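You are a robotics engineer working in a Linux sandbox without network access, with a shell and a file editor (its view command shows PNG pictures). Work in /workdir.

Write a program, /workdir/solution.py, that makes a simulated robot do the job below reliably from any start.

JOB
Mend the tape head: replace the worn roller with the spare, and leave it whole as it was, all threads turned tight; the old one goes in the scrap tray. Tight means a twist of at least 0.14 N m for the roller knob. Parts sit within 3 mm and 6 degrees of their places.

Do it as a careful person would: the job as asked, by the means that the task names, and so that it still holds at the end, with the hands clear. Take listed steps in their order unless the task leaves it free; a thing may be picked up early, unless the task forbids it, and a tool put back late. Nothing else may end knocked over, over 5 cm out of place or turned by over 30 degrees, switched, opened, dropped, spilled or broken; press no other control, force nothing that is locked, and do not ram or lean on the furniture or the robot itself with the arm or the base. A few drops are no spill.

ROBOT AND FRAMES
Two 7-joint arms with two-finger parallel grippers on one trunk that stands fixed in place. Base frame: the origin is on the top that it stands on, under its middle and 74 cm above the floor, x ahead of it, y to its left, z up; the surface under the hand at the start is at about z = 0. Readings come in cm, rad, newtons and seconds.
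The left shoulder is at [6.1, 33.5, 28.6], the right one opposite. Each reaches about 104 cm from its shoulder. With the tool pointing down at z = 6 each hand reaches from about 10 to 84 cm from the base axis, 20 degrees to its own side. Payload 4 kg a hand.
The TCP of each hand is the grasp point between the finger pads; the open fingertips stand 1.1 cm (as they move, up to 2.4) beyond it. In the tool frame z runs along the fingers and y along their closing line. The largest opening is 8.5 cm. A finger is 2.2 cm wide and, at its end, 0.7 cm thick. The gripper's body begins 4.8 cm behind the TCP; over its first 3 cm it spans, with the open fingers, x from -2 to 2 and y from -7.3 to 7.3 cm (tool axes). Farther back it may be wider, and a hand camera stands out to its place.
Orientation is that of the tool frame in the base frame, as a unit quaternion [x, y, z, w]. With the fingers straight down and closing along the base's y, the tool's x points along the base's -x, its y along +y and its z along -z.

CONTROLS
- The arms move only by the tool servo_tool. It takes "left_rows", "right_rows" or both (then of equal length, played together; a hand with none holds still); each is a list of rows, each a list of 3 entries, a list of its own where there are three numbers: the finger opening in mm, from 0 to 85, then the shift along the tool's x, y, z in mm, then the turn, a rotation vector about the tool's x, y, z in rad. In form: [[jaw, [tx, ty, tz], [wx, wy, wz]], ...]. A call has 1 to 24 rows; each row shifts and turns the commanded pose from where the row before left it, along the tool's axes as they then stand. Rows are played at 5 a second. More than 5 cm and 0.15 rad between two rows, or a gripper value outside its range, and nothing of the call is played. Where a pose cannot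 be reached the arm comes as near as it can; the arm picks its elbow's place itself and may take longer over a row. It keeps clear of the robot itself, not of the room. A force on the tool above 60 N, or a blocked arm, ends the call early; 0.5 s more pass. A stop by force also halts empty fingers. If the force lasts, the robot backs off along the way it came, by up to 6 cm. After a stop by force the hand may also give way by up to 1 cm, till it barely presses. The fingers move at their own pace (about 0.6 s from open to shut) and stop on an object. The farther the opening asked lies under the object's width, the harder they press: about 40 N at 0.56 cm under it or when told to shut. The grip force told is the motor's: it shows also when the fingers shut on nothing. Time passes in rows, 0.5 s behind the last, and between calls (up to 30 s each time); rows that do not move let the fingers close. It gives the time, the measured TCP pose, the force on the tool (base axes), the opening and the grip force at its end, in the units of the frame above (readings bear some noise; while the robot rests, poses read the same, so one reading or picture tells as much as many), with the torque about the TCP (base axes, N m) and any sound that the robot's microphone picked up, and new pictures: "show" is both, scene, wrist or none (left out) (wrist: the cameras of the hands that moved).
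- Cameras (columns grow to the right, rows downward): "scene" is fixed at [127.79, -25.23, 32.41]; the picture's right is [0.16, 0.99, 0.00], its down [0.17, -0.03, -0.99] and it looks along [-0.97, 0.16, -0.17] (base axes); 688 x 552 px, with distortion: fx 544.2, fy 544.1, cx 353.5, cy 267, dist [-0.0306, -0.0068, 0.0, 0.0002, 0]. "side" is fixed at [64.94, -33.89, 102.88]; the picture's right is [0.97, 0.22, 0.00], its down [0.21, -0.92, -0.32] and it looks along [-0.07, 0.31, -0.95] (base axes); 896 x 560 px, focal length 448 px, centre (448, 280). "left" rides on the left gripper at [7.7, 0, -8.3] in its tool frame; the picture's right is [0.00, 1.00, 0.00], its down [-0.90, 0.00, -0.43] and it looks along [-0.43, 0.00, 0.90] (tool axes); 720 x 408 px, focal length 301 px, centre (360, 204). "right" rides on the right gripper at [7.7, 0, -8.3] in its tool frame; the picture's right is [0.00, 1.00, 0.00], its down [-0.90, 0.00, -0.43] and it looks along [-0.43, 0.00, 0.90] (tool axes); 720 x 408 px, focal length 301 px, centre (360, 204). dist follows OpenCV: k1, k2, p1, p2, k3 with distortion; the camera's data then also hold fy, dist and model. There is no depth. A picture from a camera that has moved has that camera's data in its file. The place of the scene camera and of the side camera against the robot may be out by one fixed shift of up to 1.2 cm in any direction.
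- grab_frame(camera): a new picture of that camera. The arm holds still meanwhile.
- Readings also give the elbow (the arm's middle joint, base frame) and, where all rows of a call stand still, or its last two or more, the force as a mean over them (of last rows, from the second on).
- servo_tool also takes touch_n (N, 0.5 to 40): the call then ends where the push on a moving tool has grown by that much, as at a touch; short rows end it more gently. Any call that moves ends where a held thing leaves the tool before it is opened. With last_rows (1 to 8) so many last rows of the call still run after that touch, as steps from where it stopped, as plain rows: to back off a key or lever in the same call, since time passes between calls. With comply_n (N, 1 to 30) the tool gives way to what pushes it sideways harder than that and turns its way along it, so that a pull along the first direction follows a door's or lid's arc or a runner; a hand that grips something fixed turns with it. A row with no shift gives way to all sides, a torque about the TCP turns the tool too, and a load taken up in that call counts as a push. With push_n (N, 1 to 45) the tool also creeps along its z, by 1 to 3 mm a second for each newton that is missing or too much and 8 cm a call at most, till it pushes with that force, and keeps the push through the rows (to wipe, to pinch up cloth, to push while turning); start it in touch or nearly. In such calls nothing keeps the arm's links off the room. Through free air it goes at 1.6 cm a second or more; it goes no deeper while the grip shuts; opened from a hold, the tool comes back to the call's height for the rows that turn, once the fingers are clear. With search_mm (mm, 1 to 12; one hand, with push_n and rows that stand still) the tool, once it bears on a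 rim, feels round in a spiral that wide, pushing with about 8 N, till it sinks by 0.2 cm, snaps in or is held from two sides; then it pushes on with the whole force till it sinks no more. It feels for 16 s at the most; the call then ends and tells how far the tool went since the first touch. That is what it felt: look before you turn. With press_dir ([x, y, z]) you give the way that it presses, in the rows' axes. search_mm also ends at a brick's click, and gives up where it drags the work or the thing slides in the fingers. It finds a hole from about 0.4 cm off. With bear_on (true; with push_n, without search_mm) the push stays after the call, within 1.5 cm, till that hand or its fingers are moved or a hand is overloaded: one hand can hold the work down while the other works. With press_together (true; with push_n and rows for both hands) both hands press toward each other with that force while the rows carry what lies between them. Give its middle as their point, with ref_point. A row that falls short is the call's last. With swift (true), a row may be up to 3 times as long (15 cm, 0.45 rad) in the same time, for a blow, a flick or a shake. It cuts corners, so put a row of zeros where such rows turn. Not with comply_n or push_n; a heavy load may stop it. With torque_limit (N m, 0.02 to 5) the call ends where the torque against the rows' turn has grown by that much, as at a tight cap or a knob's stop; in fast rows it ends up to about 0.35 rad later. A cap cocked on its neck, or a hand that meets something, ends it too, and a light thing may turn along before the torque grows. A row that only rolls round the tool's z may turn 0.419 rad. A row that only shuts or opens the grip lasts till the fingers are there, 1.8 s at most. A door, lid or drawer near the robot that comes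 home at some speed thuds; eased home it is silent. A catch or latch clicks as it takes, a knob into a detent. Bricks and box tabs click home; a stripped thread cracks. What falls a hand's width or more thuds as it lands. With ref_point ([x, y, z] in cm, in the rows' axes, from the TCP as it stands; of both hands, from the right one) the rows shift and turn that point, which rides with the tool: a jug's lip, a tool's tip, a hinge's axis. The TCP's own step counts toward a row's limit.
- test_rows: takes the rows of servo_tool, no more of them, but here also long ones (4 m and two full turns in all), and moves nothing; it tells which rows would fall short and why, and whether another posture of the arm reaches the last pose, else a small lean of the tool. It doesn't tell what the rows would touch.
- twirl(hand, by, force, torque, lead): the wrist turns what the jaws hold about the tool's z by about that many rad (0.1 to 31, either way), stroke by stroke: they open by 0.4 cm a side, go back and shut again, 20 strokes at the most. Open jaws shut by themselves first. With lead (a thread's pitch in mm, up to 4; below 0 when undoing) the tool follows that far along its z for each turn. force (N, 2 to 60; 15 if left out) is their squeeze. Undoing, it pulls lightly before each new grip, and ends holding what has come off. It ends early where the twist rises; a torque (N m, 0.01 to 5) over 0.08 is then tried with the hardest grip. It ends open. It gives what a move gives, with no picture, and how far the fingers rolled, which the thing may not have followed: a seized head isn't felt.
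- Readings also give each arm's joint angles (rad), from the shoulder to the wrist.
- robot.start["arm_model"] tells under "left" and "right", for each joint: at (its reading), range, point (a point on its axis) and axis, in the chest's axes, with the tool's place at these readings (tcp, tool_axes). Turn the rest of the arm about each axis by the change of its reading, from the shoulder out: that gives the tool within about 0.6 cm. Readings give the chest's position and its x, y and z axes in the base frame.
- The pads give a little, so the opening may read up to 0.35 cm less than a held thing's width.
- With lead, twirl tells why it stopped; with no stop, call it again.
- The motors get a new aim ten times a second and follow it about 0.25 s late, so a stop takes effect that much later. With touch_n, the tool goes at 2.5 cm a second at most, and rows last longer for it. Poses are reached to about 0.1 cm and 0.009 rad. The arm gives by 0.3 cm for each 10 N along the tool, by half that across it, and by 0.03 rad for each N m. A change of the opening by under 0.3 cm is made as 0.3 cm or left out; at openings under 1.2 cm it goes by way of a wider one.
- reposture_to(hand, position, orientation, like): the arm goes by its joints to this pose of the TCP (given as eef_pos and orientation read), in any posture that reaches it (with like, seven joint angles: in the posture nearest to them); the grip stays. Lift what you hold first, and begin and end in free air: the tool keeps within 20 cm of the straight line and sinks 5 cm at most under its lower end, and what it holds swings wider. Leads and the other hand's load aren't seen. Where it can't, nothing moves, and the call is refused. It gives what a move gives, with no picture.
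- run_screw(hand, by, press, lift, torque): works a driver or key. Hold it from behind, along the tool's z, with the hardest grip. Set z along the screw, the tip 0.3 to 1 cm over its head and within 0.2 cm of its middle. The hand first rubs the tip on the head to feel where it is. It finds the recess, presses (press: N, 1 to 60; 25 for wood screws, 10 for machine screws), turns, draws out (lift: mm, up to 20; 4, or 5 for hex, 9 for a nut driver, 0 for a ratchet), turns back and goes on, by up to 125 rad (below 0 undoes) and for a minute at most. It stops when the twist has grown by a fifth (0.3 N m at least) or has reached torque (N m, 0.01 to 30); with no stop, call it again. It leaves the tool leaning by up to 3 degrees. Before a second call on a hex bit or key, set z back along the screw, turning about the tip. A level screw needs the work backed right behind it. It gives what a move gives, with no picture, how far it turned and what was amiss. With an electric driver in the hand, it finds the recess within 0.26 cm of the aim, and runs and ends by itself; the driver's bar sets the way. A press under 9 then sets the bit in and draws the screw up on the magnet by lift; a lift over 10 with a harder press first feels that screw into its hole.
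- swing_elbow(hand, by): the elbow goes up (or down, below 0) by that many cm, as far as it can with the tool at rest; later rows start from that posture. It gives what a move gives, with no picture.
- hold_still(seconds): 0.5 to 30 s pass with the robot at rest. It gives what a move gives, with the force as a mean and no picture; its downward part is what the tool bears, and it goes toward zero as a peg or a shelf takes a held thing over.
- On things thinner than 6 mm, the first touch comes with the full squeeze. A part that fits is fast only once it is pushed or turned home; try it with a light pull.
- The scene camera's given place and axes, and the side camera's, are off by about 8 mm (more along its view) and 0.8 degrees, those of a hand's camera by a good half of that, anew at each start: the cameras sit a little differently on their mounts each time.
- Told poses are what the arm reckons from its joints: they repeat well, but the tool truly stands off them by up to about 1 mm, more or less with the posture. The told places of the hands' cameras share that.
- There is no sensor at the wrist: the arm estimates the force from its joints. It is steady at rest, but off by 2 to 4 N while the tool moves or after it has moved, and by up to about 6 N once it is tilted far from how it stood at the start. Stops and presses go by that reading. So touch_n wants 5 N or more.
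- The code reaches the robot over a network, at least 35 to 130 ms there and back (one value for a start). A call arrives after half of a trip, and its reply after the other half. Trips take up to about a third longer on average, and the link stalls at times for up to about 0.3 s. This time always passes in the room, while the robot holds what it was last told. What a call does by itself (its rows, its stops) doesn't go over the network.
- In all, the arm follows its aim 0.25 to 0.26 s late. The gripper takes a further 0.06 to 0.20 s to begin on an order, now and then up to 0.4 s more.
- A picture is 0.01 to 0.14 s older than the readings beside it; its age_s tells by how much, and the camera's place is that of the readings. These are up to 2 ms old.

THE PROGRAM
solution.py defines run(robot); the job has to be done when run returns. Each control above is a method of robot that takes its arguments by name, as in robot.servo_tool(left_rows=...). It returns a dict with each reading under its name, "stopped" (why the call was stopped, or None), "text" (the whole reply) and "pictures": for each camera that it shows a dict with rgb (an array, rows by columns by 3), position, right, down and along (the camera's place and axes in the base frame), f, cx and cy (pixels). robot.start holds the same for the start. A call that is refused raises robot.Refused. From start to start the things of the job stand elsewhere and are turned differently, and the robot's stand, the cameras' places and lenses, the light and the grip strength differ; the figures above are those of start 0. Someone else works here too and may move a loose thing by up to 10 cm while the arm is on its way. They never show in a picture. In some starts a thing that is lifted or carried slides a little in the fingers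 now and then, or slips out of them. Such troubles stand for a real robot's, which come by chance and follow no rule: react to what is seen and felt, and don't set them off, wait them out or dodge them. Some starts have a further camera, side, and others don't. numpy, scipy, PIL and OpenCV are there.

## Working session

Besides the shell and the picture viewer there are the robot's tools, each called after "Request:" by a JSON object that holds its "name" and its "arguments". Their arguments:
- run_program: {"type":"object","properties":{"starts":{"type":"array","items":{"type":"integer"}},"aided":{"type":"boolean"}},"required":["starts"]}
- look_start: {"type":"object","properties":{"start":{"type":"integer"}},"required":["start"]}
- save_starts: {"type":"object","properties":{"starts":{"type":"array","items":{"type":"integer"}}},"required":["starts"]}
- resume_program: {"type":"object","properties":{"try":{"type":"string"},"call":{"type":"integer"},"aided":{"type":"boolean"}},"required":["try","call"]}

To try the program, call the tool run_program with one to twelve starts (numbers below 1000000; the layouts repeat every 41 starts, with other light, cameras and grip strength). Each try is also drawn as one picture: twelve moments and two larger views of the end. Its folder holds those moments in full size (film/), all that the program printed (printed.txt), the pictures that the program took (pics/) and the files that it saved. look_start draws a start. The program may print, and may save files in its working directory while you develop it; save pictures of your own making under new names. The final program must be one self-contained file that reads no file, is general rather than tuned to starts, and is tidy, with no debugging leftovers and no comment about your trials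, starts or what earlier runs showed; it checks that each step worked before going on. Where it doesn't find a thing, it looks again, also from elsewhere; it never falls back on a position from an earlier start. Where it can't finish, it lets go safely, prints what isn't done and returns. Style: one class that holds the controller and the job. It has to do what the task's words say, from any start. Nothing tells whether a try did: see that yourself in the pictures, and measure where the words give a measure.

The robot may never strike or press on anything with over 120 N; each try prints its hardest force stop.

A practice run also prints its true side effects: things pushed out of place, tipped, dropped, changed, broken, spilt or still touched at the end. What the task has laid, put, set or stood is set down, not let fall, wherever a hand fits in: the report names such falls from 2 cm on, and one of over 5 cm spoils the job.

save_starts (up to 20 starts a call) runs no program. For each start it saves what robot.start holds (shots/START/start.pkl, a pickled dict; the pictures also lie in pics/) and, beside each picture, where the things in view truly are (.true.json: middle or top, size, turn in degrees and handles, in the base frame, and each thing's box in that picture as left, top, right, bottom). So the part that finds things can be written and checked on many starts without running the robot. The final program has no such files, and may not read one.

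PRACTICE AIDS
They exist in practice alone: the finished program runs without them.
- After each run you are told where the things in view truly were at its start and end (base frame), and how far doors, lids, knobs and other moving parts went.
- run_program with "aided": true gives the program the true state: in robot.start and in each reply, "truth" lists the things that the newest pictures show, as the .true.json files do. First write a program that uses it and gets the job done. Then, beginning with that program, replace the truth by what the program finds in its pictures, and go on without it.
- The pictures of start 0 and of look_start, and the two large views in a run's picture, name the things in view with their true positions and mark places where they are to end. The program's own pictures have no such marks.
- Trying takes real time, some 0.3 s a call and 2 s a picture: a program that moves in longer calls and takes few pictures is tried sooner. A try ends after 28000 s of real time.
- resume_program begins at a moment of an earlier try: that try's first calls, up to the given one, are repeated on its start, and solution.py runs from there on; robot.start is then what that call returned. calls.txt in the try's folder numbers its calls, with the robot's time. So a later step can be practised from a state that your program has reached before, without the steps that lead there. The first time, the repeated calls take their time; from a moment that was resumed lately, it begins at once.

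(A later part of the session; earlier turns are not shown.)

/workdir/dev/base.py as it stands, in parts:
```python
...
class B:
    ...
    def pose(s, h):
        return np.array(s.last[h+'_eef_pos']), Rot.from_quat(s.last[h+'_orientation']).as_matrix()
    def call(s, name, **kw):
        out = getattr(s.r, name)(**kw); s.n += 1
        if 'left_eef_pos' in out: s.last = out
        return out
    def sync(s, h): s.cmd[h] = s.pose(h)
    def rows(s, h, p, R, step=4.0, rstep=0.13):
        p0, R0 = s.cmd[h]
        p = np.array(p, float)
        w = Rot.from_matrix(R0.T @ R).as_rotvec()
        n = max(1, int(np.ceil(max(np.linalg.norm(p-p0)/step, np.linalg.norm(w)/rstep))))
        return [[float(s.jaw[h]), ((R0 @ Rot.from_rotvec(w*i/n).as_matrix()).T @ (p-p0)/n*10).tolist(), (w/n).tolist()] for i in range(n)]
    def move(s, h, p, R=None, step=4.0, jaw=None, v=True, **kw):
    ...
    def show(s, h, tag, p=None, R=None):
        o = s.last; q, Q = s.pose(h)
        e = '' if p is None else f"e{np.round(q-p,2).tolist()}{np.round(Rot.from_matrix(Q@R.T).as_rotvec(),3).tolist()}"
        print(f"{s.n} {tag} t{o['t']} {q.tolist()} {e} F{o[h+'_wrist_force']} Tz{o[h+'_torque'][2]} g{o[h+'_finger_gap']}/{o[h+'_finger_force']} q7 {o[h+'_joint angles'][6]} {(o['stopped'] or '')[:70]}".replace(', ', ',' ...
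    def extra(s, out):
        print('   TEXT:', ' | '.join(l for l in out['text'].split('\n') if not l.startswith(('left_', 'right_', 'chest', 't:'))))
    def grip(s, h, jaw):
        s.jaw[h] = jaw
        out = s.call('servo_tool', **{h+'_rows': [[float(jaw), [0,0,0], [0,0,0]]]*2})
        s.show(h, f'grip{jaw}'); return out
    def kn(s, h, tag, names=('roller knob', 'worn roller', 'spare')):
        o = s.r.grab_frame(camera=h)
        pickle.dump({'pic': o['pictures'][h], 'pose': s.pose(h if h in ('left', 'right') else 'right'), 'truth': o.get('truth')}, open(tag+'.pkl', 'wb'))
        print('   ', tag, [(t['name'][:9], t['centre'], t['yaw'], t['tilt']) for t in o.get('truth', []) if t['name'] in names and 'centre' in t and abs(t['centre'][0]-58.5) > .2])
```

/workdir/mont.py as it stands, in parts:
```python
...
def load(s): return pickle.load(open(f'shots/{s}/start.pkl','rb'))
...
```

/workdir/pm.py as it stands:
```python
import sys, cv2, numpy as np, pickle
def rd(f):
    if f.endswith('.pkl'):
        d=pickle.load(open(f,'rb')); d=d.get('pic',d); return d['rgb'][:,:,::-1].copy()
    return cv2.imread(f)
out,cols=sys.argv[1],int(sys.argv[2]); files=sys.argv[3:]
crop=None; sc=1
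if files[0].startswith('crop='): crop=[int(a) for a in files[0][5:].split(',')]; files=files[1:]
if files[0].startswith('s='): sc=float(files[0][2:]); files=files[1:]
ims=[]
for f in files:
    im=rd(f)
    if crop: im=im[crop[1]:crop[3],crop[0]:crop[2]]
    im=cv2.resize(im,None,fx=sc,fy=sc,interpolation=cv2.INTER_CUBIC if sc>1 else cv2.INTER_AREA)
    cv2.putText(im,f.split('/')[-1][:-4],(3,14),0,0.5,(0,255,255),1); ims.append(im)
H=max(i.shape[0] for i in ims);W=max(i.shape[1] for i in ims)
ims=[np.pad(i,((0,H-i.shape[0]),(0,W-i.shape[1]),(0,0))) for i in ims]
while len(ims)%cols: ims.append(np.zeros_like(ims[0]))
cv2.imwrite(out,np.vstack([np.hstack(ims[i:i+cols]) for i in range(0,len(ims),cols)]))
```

```bash
cd /workdir
cat > dev/kin.py <<'E'
import numpy as np
from scipy.spatial.transform import Rotation as Rot
def down(yaw, tilt=0.0):
    return Rot.from_euler('z', yaw).as_matrix() @ Rot.from_euler('y', -tilt).as_matrix() @ np.diag([-1.0, 1.0, -1.0])
def rod(a, t):
    K = np.array([[0,-a[2],a[1]],[a[2],0,-a[0]],[-a[1],a[0],0]])
    return np.eye(3)+np.sin(t)*K+(1-np.cos(t))*K@K
class Kin:
    def __init__(s, start, h):
        m = start['arm_model'][h]; c = np.array(start['chest position'])
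        s.at = np.array(m['at']); s.rng = np.array(m['range']); s.pt = np.array(m['point'])+c
        s.ax = np.array(m['axis']); s.ax /= np.linalg.norm(s.ax, axis=1)[:, None]
        s.tcp = np.array(m['tcp'])+c; s.R0 = np.array(m['tool_axes']).T; s.side = 1 if h == 'left' else -1
    def fk(s, q):
        R = np.eye(3); t = np.zeros(3); P = []; A = []
        for i in range(7):
            P.append(R@s.pt[i]+t); A.append(R@s.ax[i])
            Ri = rod(s.ax[i], q[i]-s.at[i]); t = t+R@(s.pt[i]-Ri@s.pt[i]); R = R@Ri
        return R@s.tcp+t, R@s.R0, np.array(P), np.array(A)
    def swivel(s, q):
        _, _, P, _ = s.fk(q); n = P[5]-P[1]; n /= np.linalg.norm(n)
        l = np.cross([0,0,1.], n); l /= np.linalg.norm(l); u = np.cross(n, l); e = P[3]-P[1]
        return s.side*np.arctan2(e@l, e@u)
E
python3 - <<'E'
import sys,pickle; sys.path.insert(0,'dev')
from kin import *
st=pickle.load(open('shots/0/start.pkl','rb'))
k=Kin(st,'right')
for q in ([-0.136, 0.618, -1.201, 1.611, 0.592, 1.328, 1.991],[0.281, 0.618, -0.466, 1.85, 0.391, 0.773, 0.41],[-0.091, 0.885, -1.175, 1.836, 0.941, 1.103, 2.986],[0.627, 0.768, -0.808, 2.094, 0.92, 0.684, 1.077],[-0.258, 1.037, -0.983, 1.4, 0.892, 1.182, 2.304],[0.407, 0.508, -0.541, 2.18, 1.374, 0.637, 1.082]):
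    p,R,P,A=k.fk(q); print(p.round(2),R[:,2].round(3),R[:,0].round(3),'sw',round(k.swivel(q),2),P[3].round(0))
for h in ('left','right'):
    k=Kin(st,h); p,R,P,A=k.fk(np.zeros(7)); print(h,p.round(2),R.round(2).tolist(),P.round(2).tolist(),A.round(2).tolist())
print([ (round(Kin(s,'left').swivel(s['left_joint angles']),2), round(s['left_joint angles'][6],1), round(s['right_joint angles'][6],1)) for s in [pickle.load(open(f'shots/{i}/start.pkl','rb')) for i in range(20)]])
E
cat > dev/e7.py <<'E'
def run(robot):
    b = B(robot)
    sp = [t for t in robot.start['truth'] if t['name'] == 'spare'][0]['centre']
    h = 'right'; o = 'left'
    def test(h, p, R):
        out = robot.test_rows(**{h+'_rows': b.rows(h, p, R, step=30, rstep=1.0)})
        print('  TEST', {k: v for k, v in out.items() if k not in ('truth', 'pictures')})
    def Q(): print('    q', b.last[h+'_joint angles'], b.last[h+'_elbow'])
    for a in (h, o): b.move(a, np.r_[b.cmd[a][0][:2], 40], v=False)
    b.move(o, [25, 60, 40], down(0.9))
    az = np.arctan2(sp[1]+33, sp[0]-6); r = np.hypot(sp[1]+33, sp[0]-6)
    b.move(h, [45, -25, 35], down(-1.3), v=False); Q()
    b.move(h, [45, -25, 35], down(-2.6)); Q(); b.kn(h, 'v0', ())
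    if r > 70:
        test(h, [sp[0], sp[1], 20], down(az-np.pi))
        R = down(az-np.pi, -0.95); test(h, [sp[0], sp[1], 14], R)
        b.move(h, np.r_[sp[:2], 3.5]-R[:, 2]*12, R); Q(); b.kn(h, 'v1', ())
        b.move(h, np.r_[sp[:2], 3.5], R, step=2); Q(); b.kn('side', 'v2', ()); b.kn('scene', 'v3', ()); b.kn(h, 'v4', ())
    else:
        test(h, [sp[0], sp[1], 20], down(az-np.pi))
        for yaw, tilt in ((az-np.pi, 0.5), (az-np.pi, 0.3), (az-np.pi/2, 0)):
            test(h, [sp[0], sp[1], 4], down(yaw, tilt))
        b.move(h, [28, -12, 25], down(az-np.pi)); Q()
        R = down(az-np.pi, 0.5)
        b.move(h, np.r_[sp[:2], 3.5]-R[:, 2]*12, R); Q(); b.kn(h, 'v1', ())
        b.move(h, np.r_[sp[:2], 3.5], R, step=2); Q(); b.kn('side', 'v2', ()); b.kn('scene', 'v3', ()); b.kn(h, 'v4', ())
    b.grip(h, 0); b.move(h, b.cmd[h][0]+[0, 0, 12]); Q(); b.kn(h, 'v5', ('spare',))
    b.move(h, [30, -12, 25]); Q()
    p, R = b.pose(h); q = np.array(b.last[h+'_joint angles']); q[6] += 1.0
    R2 = R @ Rot.from_rotvec([0, 0, -1.0]).as_matrix()
    out = b.call('reposture_to', hand=h, position=p.tolist(), orientation=Rot.from_matrix(R2).as_quat().tolist(), like=q.tolist()); b.show(h, 'rep', p, R2); b.extra(out); Q()
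    b.sync(h); b.move(h, b.cmd[h][0]); Q()
    out = b.call('swing_elbow', hand=h, by=10.0); b.show(h, 'sw'); b.extra(out); Q()
E
cat dev/base.py dev/e7.py > solution.py
```

```text
[41.5  -9.07 25.03] [ 0.001 -0.002 -1.   ] [-1.    -0.001 -0.001] sw 0.69 [ 30. -37.  63.]
[41.43 -8.93  9.57] [-0.002 -0.009 -1.   ] [ 0.2   0.98 -0.01] sw 0.28 [ 29. -27.  63.]
[41.45 -8.93 10.94] [ 0.01  -0.005 -1.   ] [-0.275 -0.962  0.002] sw 0.85 [ 38. -37.  56.]
[19.87  0.99  4.19] [ 0.001  0.    -1.   ] [-1.    -0.002 -0.001] sw 0.55 [ 30. -17.  59.]
[ 59.81 -21.21   7.91] [-0.001 -0.006 -1.   ] [-1.     0.001  0.001] sw 0.82 [ 41. -43.  50.]
[43.5  -9.04 12.01] [ 0.478 -0.006 -0.878] [-0.878  0.002 -0.478] sw 0.28 [ 25. -26.  66.]
left [  5.99  32.88 133.06] [[-1.0, -0.0, -0.0], [0.0, -1.0, -0.0], [-0.0, -0.0, 1.0]] [[5.99, 33.0, 15.76], [5.99, 33.54, 28.59], [5.99, 34.18, 49.63], [5.99, 33.54, 70.67], [5.99, 32.91, 91.51], [5.98, 32.88, 102.11], [5.99, 32.87, 118.86]] [[0.0, 0.0, -1.0], [0.0, 1.0, 0.0], [-0.0, -0.0, 1.0], [0.0, 1.0, 0.0], [-0.0, 0.0, 1.0], [0.0, 1.0, -0.0], [-0.0, -0.0, 1.0]]
right [  5.99 -32.86 133.06] [[-1.0, -0.0, -0.0], [0.0, -1.0, 0.0], [-0.0, 0.0, 1.0]] [[5.99, -33.0, 15.76], [5.99, -33.54, 28.59], [5.99, -34.17, 49.62], [5.99, -33.53, 70.67], [5.99, -32.9, 91.51], [5.99, -32.88, 102.11], [5.99, -32.86, 118.86]] [[0.0, 0.0, 1.0], [0.0, 1.0, 0.0], [0.0, -0.0, -1.0], [0.0, 1.0, -0.0], [0.0, -0.0, -1.0], [0.0, 1.0, -0.0], [0.0, -0.0, -1.0]]
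[(np.float64(0.3), 2.5, 2.5), (np.float64(0.08), 2.4, 2.5), (np.float64(0.27), 2.4, 2.3), (np.float64(0.37), 2.4, -2.7), (np.float64(0.16), 2.5, 2.3), (np.float64(0.29), 2.5, 2.3), (np.float64(0.35), 2.5, 2.5), (np.float64(0.83), 2.5, 2.4), (np.float64(0.12), 2.4, 2.5), (np.float64(1.19), 2.3, 2.5), (np.float64(0.14), 2.5, 2.4), (np.float64(0.56), 2.4, 2.4), (np.float64(0.21), 2.5, 2.4), (np.float64(0.78), 2.3, 2.4), (np.float64(0.12), 2.4, 2.5), (np.float64(0.18), 2.5, 2.5), (np.float64(0.09), 2.5, 2.5), (np.float64(0.09), 2.4, 2.4), (np.float64(0.21), 2.5, 2.5), (np.float64(0.71), 2.3, 2.5)]
```

Request:
{"name": "run_program", "arguments": {"starts": [12,33,19], "aided": true}}

```text
start 12: the program ran to its end; ended at 38 s after 21 calls; force stops 0; side effects: none; picture: runs/011_start12/film.png
truly, at the start (base frame, cm): spare middle [96.6, -4.4, 2.5], turned -31.0 degrees; wiping roller middle [68.5, -9.0, 4.3], turned 0.0 degrees; roller knob middle [51.5, -9.0, 7.8], turned 0.0 degrees; roller knob middle [68.5, -9.0, 7.8], turned 0.0 degrees; worn roller middle [51.5, -9.0, 4.3], turned 0.0 degrees; scrap tray top [36.6, -3.1, 0.4], turned -36.0 degrees; tape head leaflet middle [58.9, 24.6, 13.3], turned -15.0 degrees; scrap tray middle [36.6, -3.1, 1.5], turned -36.0 degrees
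truly, at the end (base frame, cm): spare middle [101.9, 1.1, 2.5], turned -31.0 degrees; wiping roller middle [68.5, -9.0, 4.3], turned 0.0 degrees; roller knob middle [51.5, -9.0, 7.8], turned 0.0 degrees; roller knob middle [68.5, -9.0, 7.8], turned 0.0 degrees; worn roller middle [51.5, -9.0, 4.3], turned 0.0 degrees; scrap tray top [36.6, -3.1, 0.4], turned -36.0 degrees; scrap tray middle [36.6, -3.1, 1.5], turned -36.0 degrees; tape head leaflet middle [58.9, 24.6, 13.3], turned -15.0 degrees
3 mv t7.0 [24.99,59.98,39.99] e[-0.01,-0.02,-0.01][-0.004,0.003,-0.002] F[1.0,-1.0,0.0] Tz0.08 g8.53/0.0 q7 3.026 
    q [-0.405, 0.3, -0.838, 1.468, 0.229, 1.471, 1.412] [16.71, -38.42, 68.92]
5 mv t12.6 [45.0,-24.96,35.05] e[0.0,0.04,0.05][-0.001,0.004,-0.001] F[-0.3,-1.9,1.1] Tz0.02 g8.53/0.0 q7 0.202 
    q [-0.225, 0.253, -0.564, 1.468, 0.136, 1.463, 0.202] [15.81, -35.91, 69.4]
    v0 []
  TEST {'stopped': None, 'text': 'right hand would fall short: row 2 (row 2: joint 4 at its end (1 is at the shoulder); short by 28.9 cm and 0.122 rad; no clear posture reaches the last pose from here)', 'right hand would fall short': 'row 2 (row 2: joint 4 at its end (1 is at the shoulder); short by 28.9 cm and 0.122 rad; no clear posture reaches the last pose from here)'}
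  TEST {'stopped': None, 'text': 'every row is in reach', 'every row is in reach': ''}
6 mv t16.8 [87.3,-7.39,10.51] e[0.01,-0.05,0.03][0.0,0.0,0.001] F[0.7,-0.2,3.6] Tz0.38 g8.53/0.1 q7 -0.405 
    q [0.339, 1.052, 0.073, 1.246, 0.36, -0.117, -0.405] [40.7, -21.4, 49.39]
    v1 []
7 mv t18.9 [96.69,-4.58,3.56] e[0.09,-0.18,0.06][0.0,0.0,0.001] F[0.8,0.0,1.7] Tz0.21 g8.53/0.0 q7 -0.278 
    q [0.26, 1.421, -0.162, 0.604, 0.429, 0.182, -0.278] [46.3, -22.8, 35.0]
    v2 []
    v3 []
    v4 []
8 grip0 t21.9 [96.7,-4.37,3.59]  F[0.9,0.2,2.0] Tz0.22 g0.0/33.0 q7 -0.279 
9 mv t23.9 [96.64,-4.42,15.46] e[0.04,-0.02,-0.04][-0.0,-0.003,0.003] F[1.2,-0.1,1.9] Tz0.28 g0.0/33.1 q7 -0.246 
    q [0.236, 1.25, -0.264, 0.621, 0.469, 0.344, -0.246] [44.9, -24.2, 42.0]
    v5 [('spare', [101.9, 1.1, 2.5], -31.0, 0)]
10 mv t31.2 [42.97,-10.39,23.26] e[12.97,1.61,-1.74][-0.006,0.002,-0.006] F[1.1,-1.9,2.2] Tz0.45 g0.0/33.0 q7 -2.281 
    q [-0.159, 0.689, -1.508, 2.524, 1.936, 1.339, -2.281] [31.79, -38.31, 61.51]
11 rep t34.8 [43.02,-10.37,23.27] e[0.05,0.02,0.01][0.002,0.001,-0.003] F[0.8,-1.4,1.5] Tz0.25 g0.0/32.7 q7 -1.285 
   TEXT: 
    q [-0.157, 0.674, -1.494, 2.517, 1.932, 1.318, -1.285] [31.21, -38.2, 61.89]
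12 mv t35.6 [43.01,-10.38,23.25] e[-0.01,-0.01,-0.02][-0.001,0.002,-0.001] F[0.8,-1.5,1.5] Tz0.24 g0.0/33.1 q7 -1.285 
    q [-0.157, 0.674, -1.494, 2.517, 1.932, 1.318, -1.285] [31.29, -38.21, 61.91]
13 sw t38.0 [43.0,-10.35,23.26]  F[2.4,-0.4,3.3] Tz0.37 g0.0/32.9 q7 -1.566 
   TEXT: right hand out of reach, approached as far as the arm can: row 1
    q [0.202, 0.255, -0.771, 2.529, 2.145, 0.78, -1.566] [16.09, -31.7, 69.39]

start 33: the program ran to its end; ended at 28 s after 24 calls; force stops 0; side effects: head roller is still touched; picture: runs/011_start33/film.png
truly, at the start (base frame, cm): spare middle [9.1, -22.3, 2.5], turned -91.0 degrees; wiping roller middle [21.0, -8.5, 4.3], turned -90.0 degrees; roller knob middle [21.0, 8.5, 7.8], turned -90.0 degrees; roller knob middle [21.0, -8.5, 7.8], turned -90.0 degrees; worn roller middle [21.0, 8.5, 4.3], turned -90.0 degrees; scrap tray top [27.5, 31.5, 0.4], turned -104.0 degrees; tape head leaflet middle [56.2, 11.1, 13.3], turned -106.0 degrees; scrap tray middle [27.5, 31.5, 1.5], turned -104.0 degrees
truly, at the end (base frame, cm): spare middle [29.6, -12.1, 24.1], turned -43.0 degrees; wiping roller middle [21.0, -8.5, 4.3], turned -90.0 degrees; roller knob middle [21.0, 8.5, 7.8], turned -90.0 degrees; roller knob middle [21.0, -8.5, 7.8], turned -90.0 degrees; worn roller middle [21.0, 8.5, 4.3], turned -90.0 degrees; scrap tray top [27.5, 31.5, 0.4], turned -104.0 degrees; tape head leaflet middle [56.2, 11.1, 13.3], turned -106.0 degrees
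 'row 2 (row 2: joint 4 at its end (1 is at the shoulder); short by 8.0 cm and 0.14 rad; no clear posture reaches the last pose from here; it does with the tool turned by [-0.227, -0.122, 0.052] rad about the base axes)'}
  TEST {'stopped': None, 'text': 'right hand would fall short: row 3 (row 3: joint 4 at its end (1 is at the shoulder); short by 14.9 cm and 0.733 rad; no clear posture reaches the last pose from here; it does with the tool turned by [-0.506, 0.14, 0.0] rad about the base axes)', 'right hand would fall short': 'row 3 (row 3: joint 4 at its end (1 is at the shoulder); short by 14.9 cm and 0.733 rad; no clear posture reaches the last pose from here; it does with the tool turned by [-0.506, 0.14, 0.0] rad about the base axes)'}
6 mv t12.6 [27.9,-12.03,24.96] e[-0.1,-0.03,-0.04][-0.003,-0.002,0.003] F[1.7,-0.1,2.5] Tz0.16 g8.53/0.0 q7 0.489 
    q [0.405, 0.077, -0.382, 1.986, 0.037, 1.086, 0.489] [9.0, -32.39, 70.61]
7 mv t14.6 [10.68,-16.78,14.08] e[-0.02,-0.01,0.05][0.001,-0.001,0.003] F[-1.1,0.6,1.7] Tz0.23 g8.53/0.1 q7 -0.25 
    q [0.88, 0.426, -0.529, 2.203, 0.169, 1.077, -0.25] [17.4, -20.2, 66.98]
    v1 []
8 mv t16.4 [9.05,-22.35,3.52] e[-0.05,-0.05,0.02][-0.001,0.0,0.002] F[0.3,1.3,0.8] Tz0.14 g8.53/0.0 q7 -0.442 
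    q [1.014, 0.691, -0.365, 2.466, 0.374, 0.56, -0.442] [20.59, -10.7, 61.1]
    v2 []
    v3 []
    v4 []
9 grip0 t18.4 [9.03,-22.31,3.5]  F[0.6,0.1,0.8] Tz0.01 g3.83/31.7 q7 -0.443 
10 mv t19.5 [9.1,-22.34,15.5] e[0.0,-0.04,0.0][0.0,-0.001,0.001] F[-0.6,-0.6,-0.9] Tz-0.06 g3.83/31.9 q7 -0.192 
    q [0.805, 0.284, -0.574, 2.351, 0.115, 1.052, -0.192] [14.4, -25.2, 69.11]
    v5 [('spare', [9.0, -22.3, 14.5], -91.0, 0)]
11 mv t21.8 [30.0,-12.06,24.99] e[0.0,-0.06,-0.01][-0.001,0.0,0.002] F[-0.7,0.7,-1.6] Tz0.1 g3.83/31.8 q7 0.182 
    q [0.604, 0.464, -0.428, 1.625, 0.305, 1.59, 0.182] [21.71, -22.9, 66.31]
12 rep t25.4 [29.98,-12.05,25.02] e[-0.02,0.01,0.03][-0.001,-0.004,0.003] F[-0.6,-2.5,-1.3] Tz-0.1 g3.83/32.0 q7 1.176 
   TEXT: 
    q [0.6, 0.464, -0.436, 1.627, 0.312, 1.59, 1.176] [21.69, -23.0, 66.3]
13 mv t26.2 [29.99,-12.06,25.02] e[0.01,-0.01,0.0][0.0,0.0,0.0] F[-0.5,-2.5,-1.2] Tz-0.09 g3.83/31.7 q7 1.175 
    q [0.6, 0.464, -0.436, 1.627, 0.312, 1.59, 1.175] [21.69, -23.0, 66.3]
14 sw t27.6 [30.01,-12.06,25.0]  F[-1.0,-2.2,-0.5] Tz0.02 g3.83/31.6 q7 1.279 
   TEXT: right hand out of reach, approached as far as the arm can: row 1
    q [0.775, 0.433, -0.176, 1.634, 0.237, 1.562, 1.279] [18.88, -21.11, 66.81]

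start 19: the program ran to its end; ended at 27 s after 24 calls; force stops 0; side effects: head roller is still touched; picture: runs/011_start19/film.png
truly, at the start (base frame, cm): spare middle [7.7, -11.0, 2.5], turned -47.0 degrees; wiping roller middle [21.0, -8.5, 4.3], turned -90.0 degrees; roller knob middle [21.0, 8.5, 7.8], turned -90.0 degrees; roller knob middle [21.0, -8.5, 7.8], turned -90.0 degrees; worn roller middle [21.0, 8.5, 4.3], turned -90.0 degrees; scrap tray top [22.7, 26.4, 0.4], turned -92.0 degrees; tape head leaflet middle [50.6, -6.0, 13.3], turned -105.0 degrees; scrap tray middle [22.7, 26.4, 1.5], turned -92.0 degrees
truly, at the end (base frame, cm): spare middle [29.7, -12.2, 24.2], turned 3.0 degrees; wiping roller middle [21.0, -8.5, 4.3], turned -90.0 degrees; roller knob middle [21.0, 8.5, 7.8], turned -90.0 degrees; roller knob middle [21.0, -8.5, 7.8], turned -90.0 degrees; worn roller middle [21.0, 8.5, 4.3], turned -90.0 degrees; scrap tray top [22.7, 26.4, 0.4], turned -92.0 degrees; tape head leaflet middle [50.6, -6.0, 13.3], turned -105.0 degrees
y row is in reach', 'every row is in reach': ''}
  TEST {'stopped': None, 'text': 'every row is in reach', 'every row is in reach': ''}
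  TEST {'stopped': None, 'text': 'every row is in reach', 'every row is in reach': ''}
  TEST {'stopped': None, 'text': 'right hand would fall short: row 3 (row 3: joint 4 at its end (1 is at the shoulder); short by 2.8 cm and 0.14 rad; no clear posture reaches the last pose from here; it does with the tool turned by [-0.262, 0.017, 0.0] rad about the base axes)', 'right hand would fall short': 'row 3 (row 3: joint 4 at its end (1 is at the shoulder); short by 2.8 cm and 0.14 rad; no clear posture reaches the last pose from here; it does with the tool turned by [-0.262, 0.017, 0.0] rad about the base axes)'}
6 mv t13.0 [27.93,-12.0,24.96] e[-0.07,0.0,-0.04][-0.004,-0.001,-0.001] F[1.2,-0.6,1.1] Tz0.06 g8.5/0.0 q7 0.716 
    q [0.616, 0.066, -0.155, 1.99, 0.016, 1.087, 0.716] [8.46, -31.91, 70.59]
7 mv t14.9 [8.09,-5.25,13.99] e[-0.05,0.01,-0.04][-0.001,-0.005,0.001] F[0.5,1.3,1.1] Tz0.01 g8.5/0.0 q7 -0.171 
    q [1.278, 0.571, -0.314, 1.862, 0.134, 1.239, -0.171] [13.1, -11.59, 64.09]
    v1 []
8 mv t16.7 [7.73,-11.01,3.5] e[0.03,-0.01,0.0][-0.001,-0.005,-0.0] F[0.8,-0.7,2.0] Tz-0.1 g8.5/0.0 q7 -0.239 
    q [1.299, 0.731, -0.267, 2.117, 0.211, 0.829, -0.239] [14.01, -6.21, 60.0]
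    v2 []
    v3 []
    v4 []
9 grip0 t18.9 [7.72,-10.99,3.54]  F[0.9,-0.5,2.2] Tz-0.1 g3.86/36.8 q7 -0.239 
10 mv t20.1 [7.7,-10.97,15.52] e[0.0,0.03,0.02][0.002,-0.003,-0.001] F[0.7,0.8,-0.5] Tz-0.17 g3.86/36.4 q7 -0.162 
    q [1.23, 0.445, -0.347, 2.032, 0.115, 1.19, -0.162] [12.5, -16.29, 66.58]
    v5 [('spare', [7.7, -11.0, 14.5], -47.0, 0)]
11 mv t22.3 [30.08,-12.01,25.09] e[0.08,-0.01,0.09][0.001,-0.004,-0.001] F[0.8,0.4,-0.7] Tz-0.11 g3.86/36.4 q7 0.4 
    q [0.827, 0.405, -0.18, 1.674, 0.298, 1.524, 0.4] [17.49, -21.2, 67.3]
12 rep t25.9 [30.05,-12.0,25.13] e[-0.03,0.01,0.04][-0.002,0.0,-0.002] F[0.4,0.5,1.3] Tz-0.02 g3.86/36.4 q7 1.384 
   TEXT: 
    q [0.803, 0.408, -0.216, 1.672, 0.307, 1.531, 1.384] [17.92, -21.5, 67.3]
13 mv t26.6 [30.05,-12.02,25.13] e[0.0,-0.02,0.0][0.0,-0.0,-0.002] F[0.4,0.5,1.3] Tz-0.02 g3.86/36.3 q7 1.384 
    q [0.803, 0.408, -0.216, 1.672, 0.307, 1.531, 1.384] [17.92, -21.5, 67.3]
14 sw t27.5 [30.05,-12.02,25.14]  F[0.3,0.4,1.4] Tz-0.02 g3.86/36.1 q7 1.384 
   TEXT: right hand out of reach, approached as far as the arm can: row 1
    q [0.803, 0.408, -0.216, 1.672, 0.307, 1.531, 1.384] [17.92, -21.5, 67.3]
```

```bash
cd /workdir && python3 pm.py v/a.png 3 s=0.8 runs/011_start12/{v0,v2,v4}.pkl runs/011_start33/{v0,v2,v3}.pkl runs/011_start19/{v1,v3,v5}.pkl; cut -c1-200 runs/011_start33/printed.txt | head -8
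```

```text
3 mv t4.8 [25.01,60.1,40.0] e[0.01,0.1,0.0][-0.003,-0.004,-0.002] F[1.4,-0.3,0.9] Tz0.09 g8.53/0.2 q7 -2.878 
    q [-0.005, 0.22, -0.258, 1.475, 0.052, 1.456, 1.585] [14.98, -33.58, 69.72]
5 mv t10.2 [45.03,-25.05,34.97] e[0.03,-0.05,-0.03][0.001,0.002,0.003] F[1.7,-1.1,0.9] Tz0.15 g8.53/0.0 q7 0.328 
    q [0.127, 0.211, -0.087, 1.482, 0.017, 1.45, 0.328] [14.79, -32.4, 69.69]
    v0 []
  TEST {'stopped': None, 'text': 'every row is in reach', 'every row is in reach': ''}
  TEST {'stopped': None, 'text': 'every row is in reach', 'every row is in reach': ''}
  TEST {'stopped': None, 'text': 'right hand would fall short: row 2 (row 2: joint 4 at its end (1 is at the shoulder); short by 8.0 cm and 0.14 rad; no clear posture reaches the last pose from here; 
```

View /workdir/v/a.png

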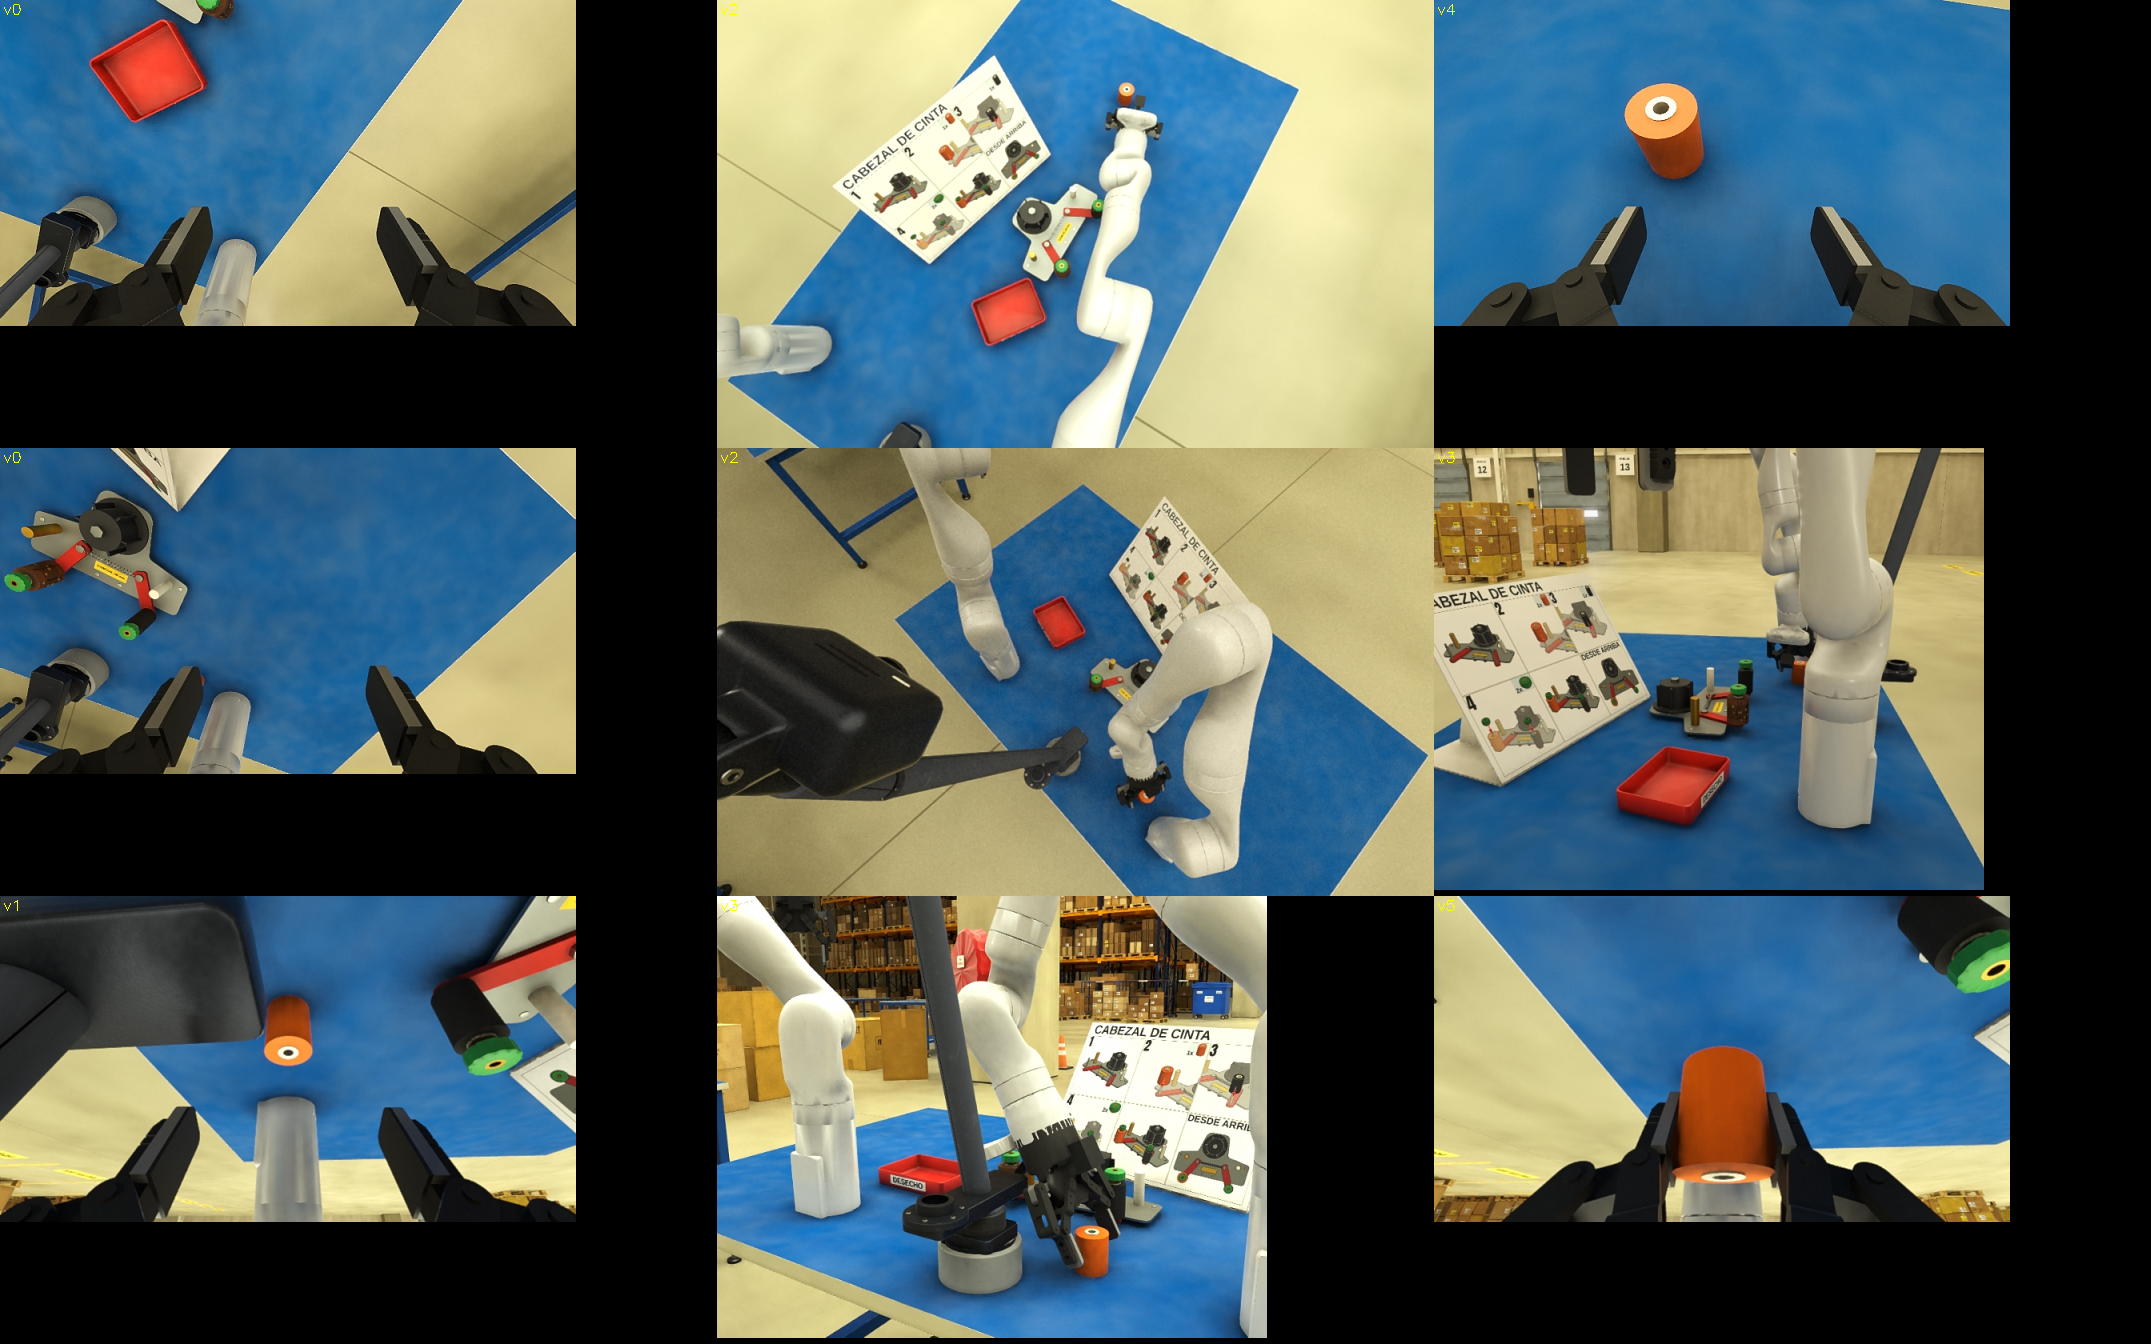

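```bash
cd /workdir
cat > dev/e8.py <<'E'
def run(robot):
    b = B(robot); h = 'right'
    tr = {t['name']: np.array(t['centre']) for t in robot.start['truth'] if 'centre' in t}
    w = tr['worn roller']*[1, 1, 0]
    seed = int(abs(robot.start['left_eef_pos'][2])*100) % 1000; rng = np.random.default_rng(seed)
    def T(name, tag=None):
        o = robot.grab_frame(camera=h)
        if tag: pickle.dump({'pic': o['pictures'][h], 'pose': b.pose(h), 'truth': o['truth'], 'gap': b.last[h+'_finger_gap']}, open(tag+'.pkl', 'wb'))
        c = [t for t in o['truth'] if t['name'] == name and 'centre' in t and np.hypot(t['centre'][0]-tr['wiping roller'][0], t['centre'][1]-tr['wiping roller'][1]) > .5]
        if not c: return None, None
        return np.array(c[0]['centre']), c[0]['tilt']
    def rel(name, tag=None):
        c, t = T(name, tag)
        if c is None: print('  LOST', name, tag); return np.zeros(3)
        print('  in', name[:6], tag, np.round(c-b.pose(h)[0], 1).tolist(), t, 'g', b.last[h+'_finger_gap']); return c-b.pose(h)[0]
    def mv(p, R=None, **kw):
        o = b.move(h, p, R, v=False, **kw)
        if o['stopped'] and 'as much as was asked' not in o['stopped']: b.extra(o)
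        return o
    def grip(j):
        b.jaw[h] = j; b.call('servo_tool', right_rows=[[float(j), [0,0,0], [0,0,0]]]*2)
    def roll(a, n, **kw):
        o = b.call('servo_tool', right_rows=[[float(b.jaw[h]), [0,0,0], [0,0,a/n]]]*n, **kw); b.sync(h); return o
    def fine(p):
        mv(p); e = b.pose(h)[0]-p
        if np.linalg.norm(e[:2]) > .04: mv(p-e*[1,1,0]*.8)
    for a in ('left', 'right'): b.move(a, np.r_[b.cmd[a][0][:2], 40], v=False)
    b.move('left', [30, 55, 40], down(1.2), v=False)
    mv([45, -22, 40], down(-1.4)); mv([45, -22, 40], down(-2.8)); T('spare', 'sv0'); mv([45, -22, 40], down(-2.8, -.7)); T('spare', 'sv1')
    az = np.arctan2(w[1]+33, w[0]-6); y0 = az-np.pi
    for i, (dx, dy, z, t, tl) in enumerate([(0,0,20,0,0), (0,0,12.5,0,0), (0,0,12.5,1.7,0), (4,4,17,1.7,0), (-4,-4,17,-1.5,0), (0,0,12.5,-1.5,0), (0,0,13,0,-.4), (0,0,12.5,0,0)]):
        mv(w+[dx,dy,z], down(y0+t, tl)); T('roller knob', f'cal{i}')
    mv(w+[0,0,9.5], jaw=45, step=2)
    for by in (-15.0, -31.0):
        o = b.call('twirl', hand=h, by=by, lead=-1.0); b.sync(h); b.extra(o)
    b.jaw[h] = 0; mv(b.cmd[h][0]+[0,0,3], step=1); d = rel('roller knob', 'koff')
    mv(b.cmd[h][0], down(y0+1.0))
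    for off, tilt in ((0.0, 0), (0.12, 0), (0.2, 0), (0.3, 0), (0, 0.06), (0, 0.12)):
        a = rng.uniform(0, 6.28); R = down(y0+1.0, tilt)
        mv(w+[0,0,12.5], R); d = rel('roller knob')
        p = w-d*[1,1,0]+[off*np.cos(a), off*np.sin(a), 0]
        fine(p+[0,0,9.1-d[2]]); mv(b.cmd[h][0]-[0,0,1.5], step=.1, touch_n=5); c1 = T('roller knob'); z1 = b.pose(h)[0][2]
        roll(1.5, 8, push_n=4); c2 = T('roller knob'); z2 = b.pose(h)[0][2]
        o = mv(b.cmd[h][0]+[0,0,.6], step=.1, touch_n=8)
        print('KNOB off', off, 'tilt', tilt, 'touch', (c1[0]-w).round(1).tolist(), c1[1], 'turned', (c2[0]-w).round(1).tolist(), c2[1], 'dz', round(z2-z1, 2), 'held' if o['stopped'] else 'FREE', round(b.pose(h)[0][2]-z2, 2))
        if o['stopped']: roll(-2.0, 10)
        mv(b.cmd[h][0]+[0,0,2], step=.5)
    spot = w+[-3, -12, 0]
    if np.linalg.norm((spot-tr['spare'])[:2]) < 8: spot = w+[-10, -16, 0]
    mv(w+[0,0,13], down(y0)); mv(spot+[0,0,13]); d = rel('roller knob', 'kcar'); mv(spot+[0,0,2-d[2]]); mv(spot+[0,0,1], step=.2, touch_n=5); grip(50); mv(spot+[0,0,8]); T('roller knob', 'ktab')
    mv(spot+[0,0,13]); mv(w+[0,0,13], jaw=65); T('worn roller', 'w0'); mv(w+[0,0,5.3], step=2); grip(0); rel('worn roller', 'w1'); mv(w+[0,0,15], step=1); rel('worn roller', 'w2')
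    mv(tr['scrap tray']*[1,1,0]+[0,0,15]); d = rel('worn roller', 'w3'); mv(tr['scrap tray']*[1,1,0]+[0,0,4-d[2]]); mv(b.cmd[h][0]-[0,0,2], step=.3, touch_n=6); grip(60); mv(b.cmd[h][0]+[0,0,12]); T('worn roller', 'w4')
    mv(w+[0,0,15]); T('spare', 'ax0'); mv(w+[0,0,11]); T('spare', 'ax1'); mv(w+[0,0,15])
    mv(tr['spare']*[1,1,0]+[0,0,15], jaw=65); s, _ = T('spare', 's0'); print('spare moved', s-tr['spare']); mv(s*[1,1,0]+[0,0,15]); mv(s*[1,1,0]+[0,0,9]); T('spare', 's1'); mv(s*[1,1,0]+[0,0,3.5], step=2); grip(0); rel('spare', 's2')
    mv(s*[1,1,0]+[0,0,15]); rel('spare', 's3'); mv(w+[0,0,15]); d = rel('spare', 's4')
    for off in (0.1, 0.2, 0.3, 0.4):
        a = rng.uniform(0, 6.28); p = w-d*[1,1,0]+[off*np.cos(a), off*np.sin(a), 0]
        fine(p+[0,0,10.8-d[2]]); o = mv(b.cmd[h][0]-[0,0,3], step=.25, touch_n=6); c1 = T('spare')
        print('ROLL off', off, (c1[0]-w).round(1).tolist(), c1[1], 'blocked' if o['stopped'] else 'in', b.last[h+'_wrist_force'])
        if o['stopped'] and off == .4:
            o = roll(0, 4, push_n=8, search_mm=6); b.extra(o); c1 = T('spare'); print('   after search', (c1[0]-w).round(1).tolist(), c1[1])
        mv(np.r_[b.cmd[h][0][:2], 14], step=1); d = rel('spare')
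E
cat dev/base.py dev/e8.py > solution.py
```

```text
(no output)
```

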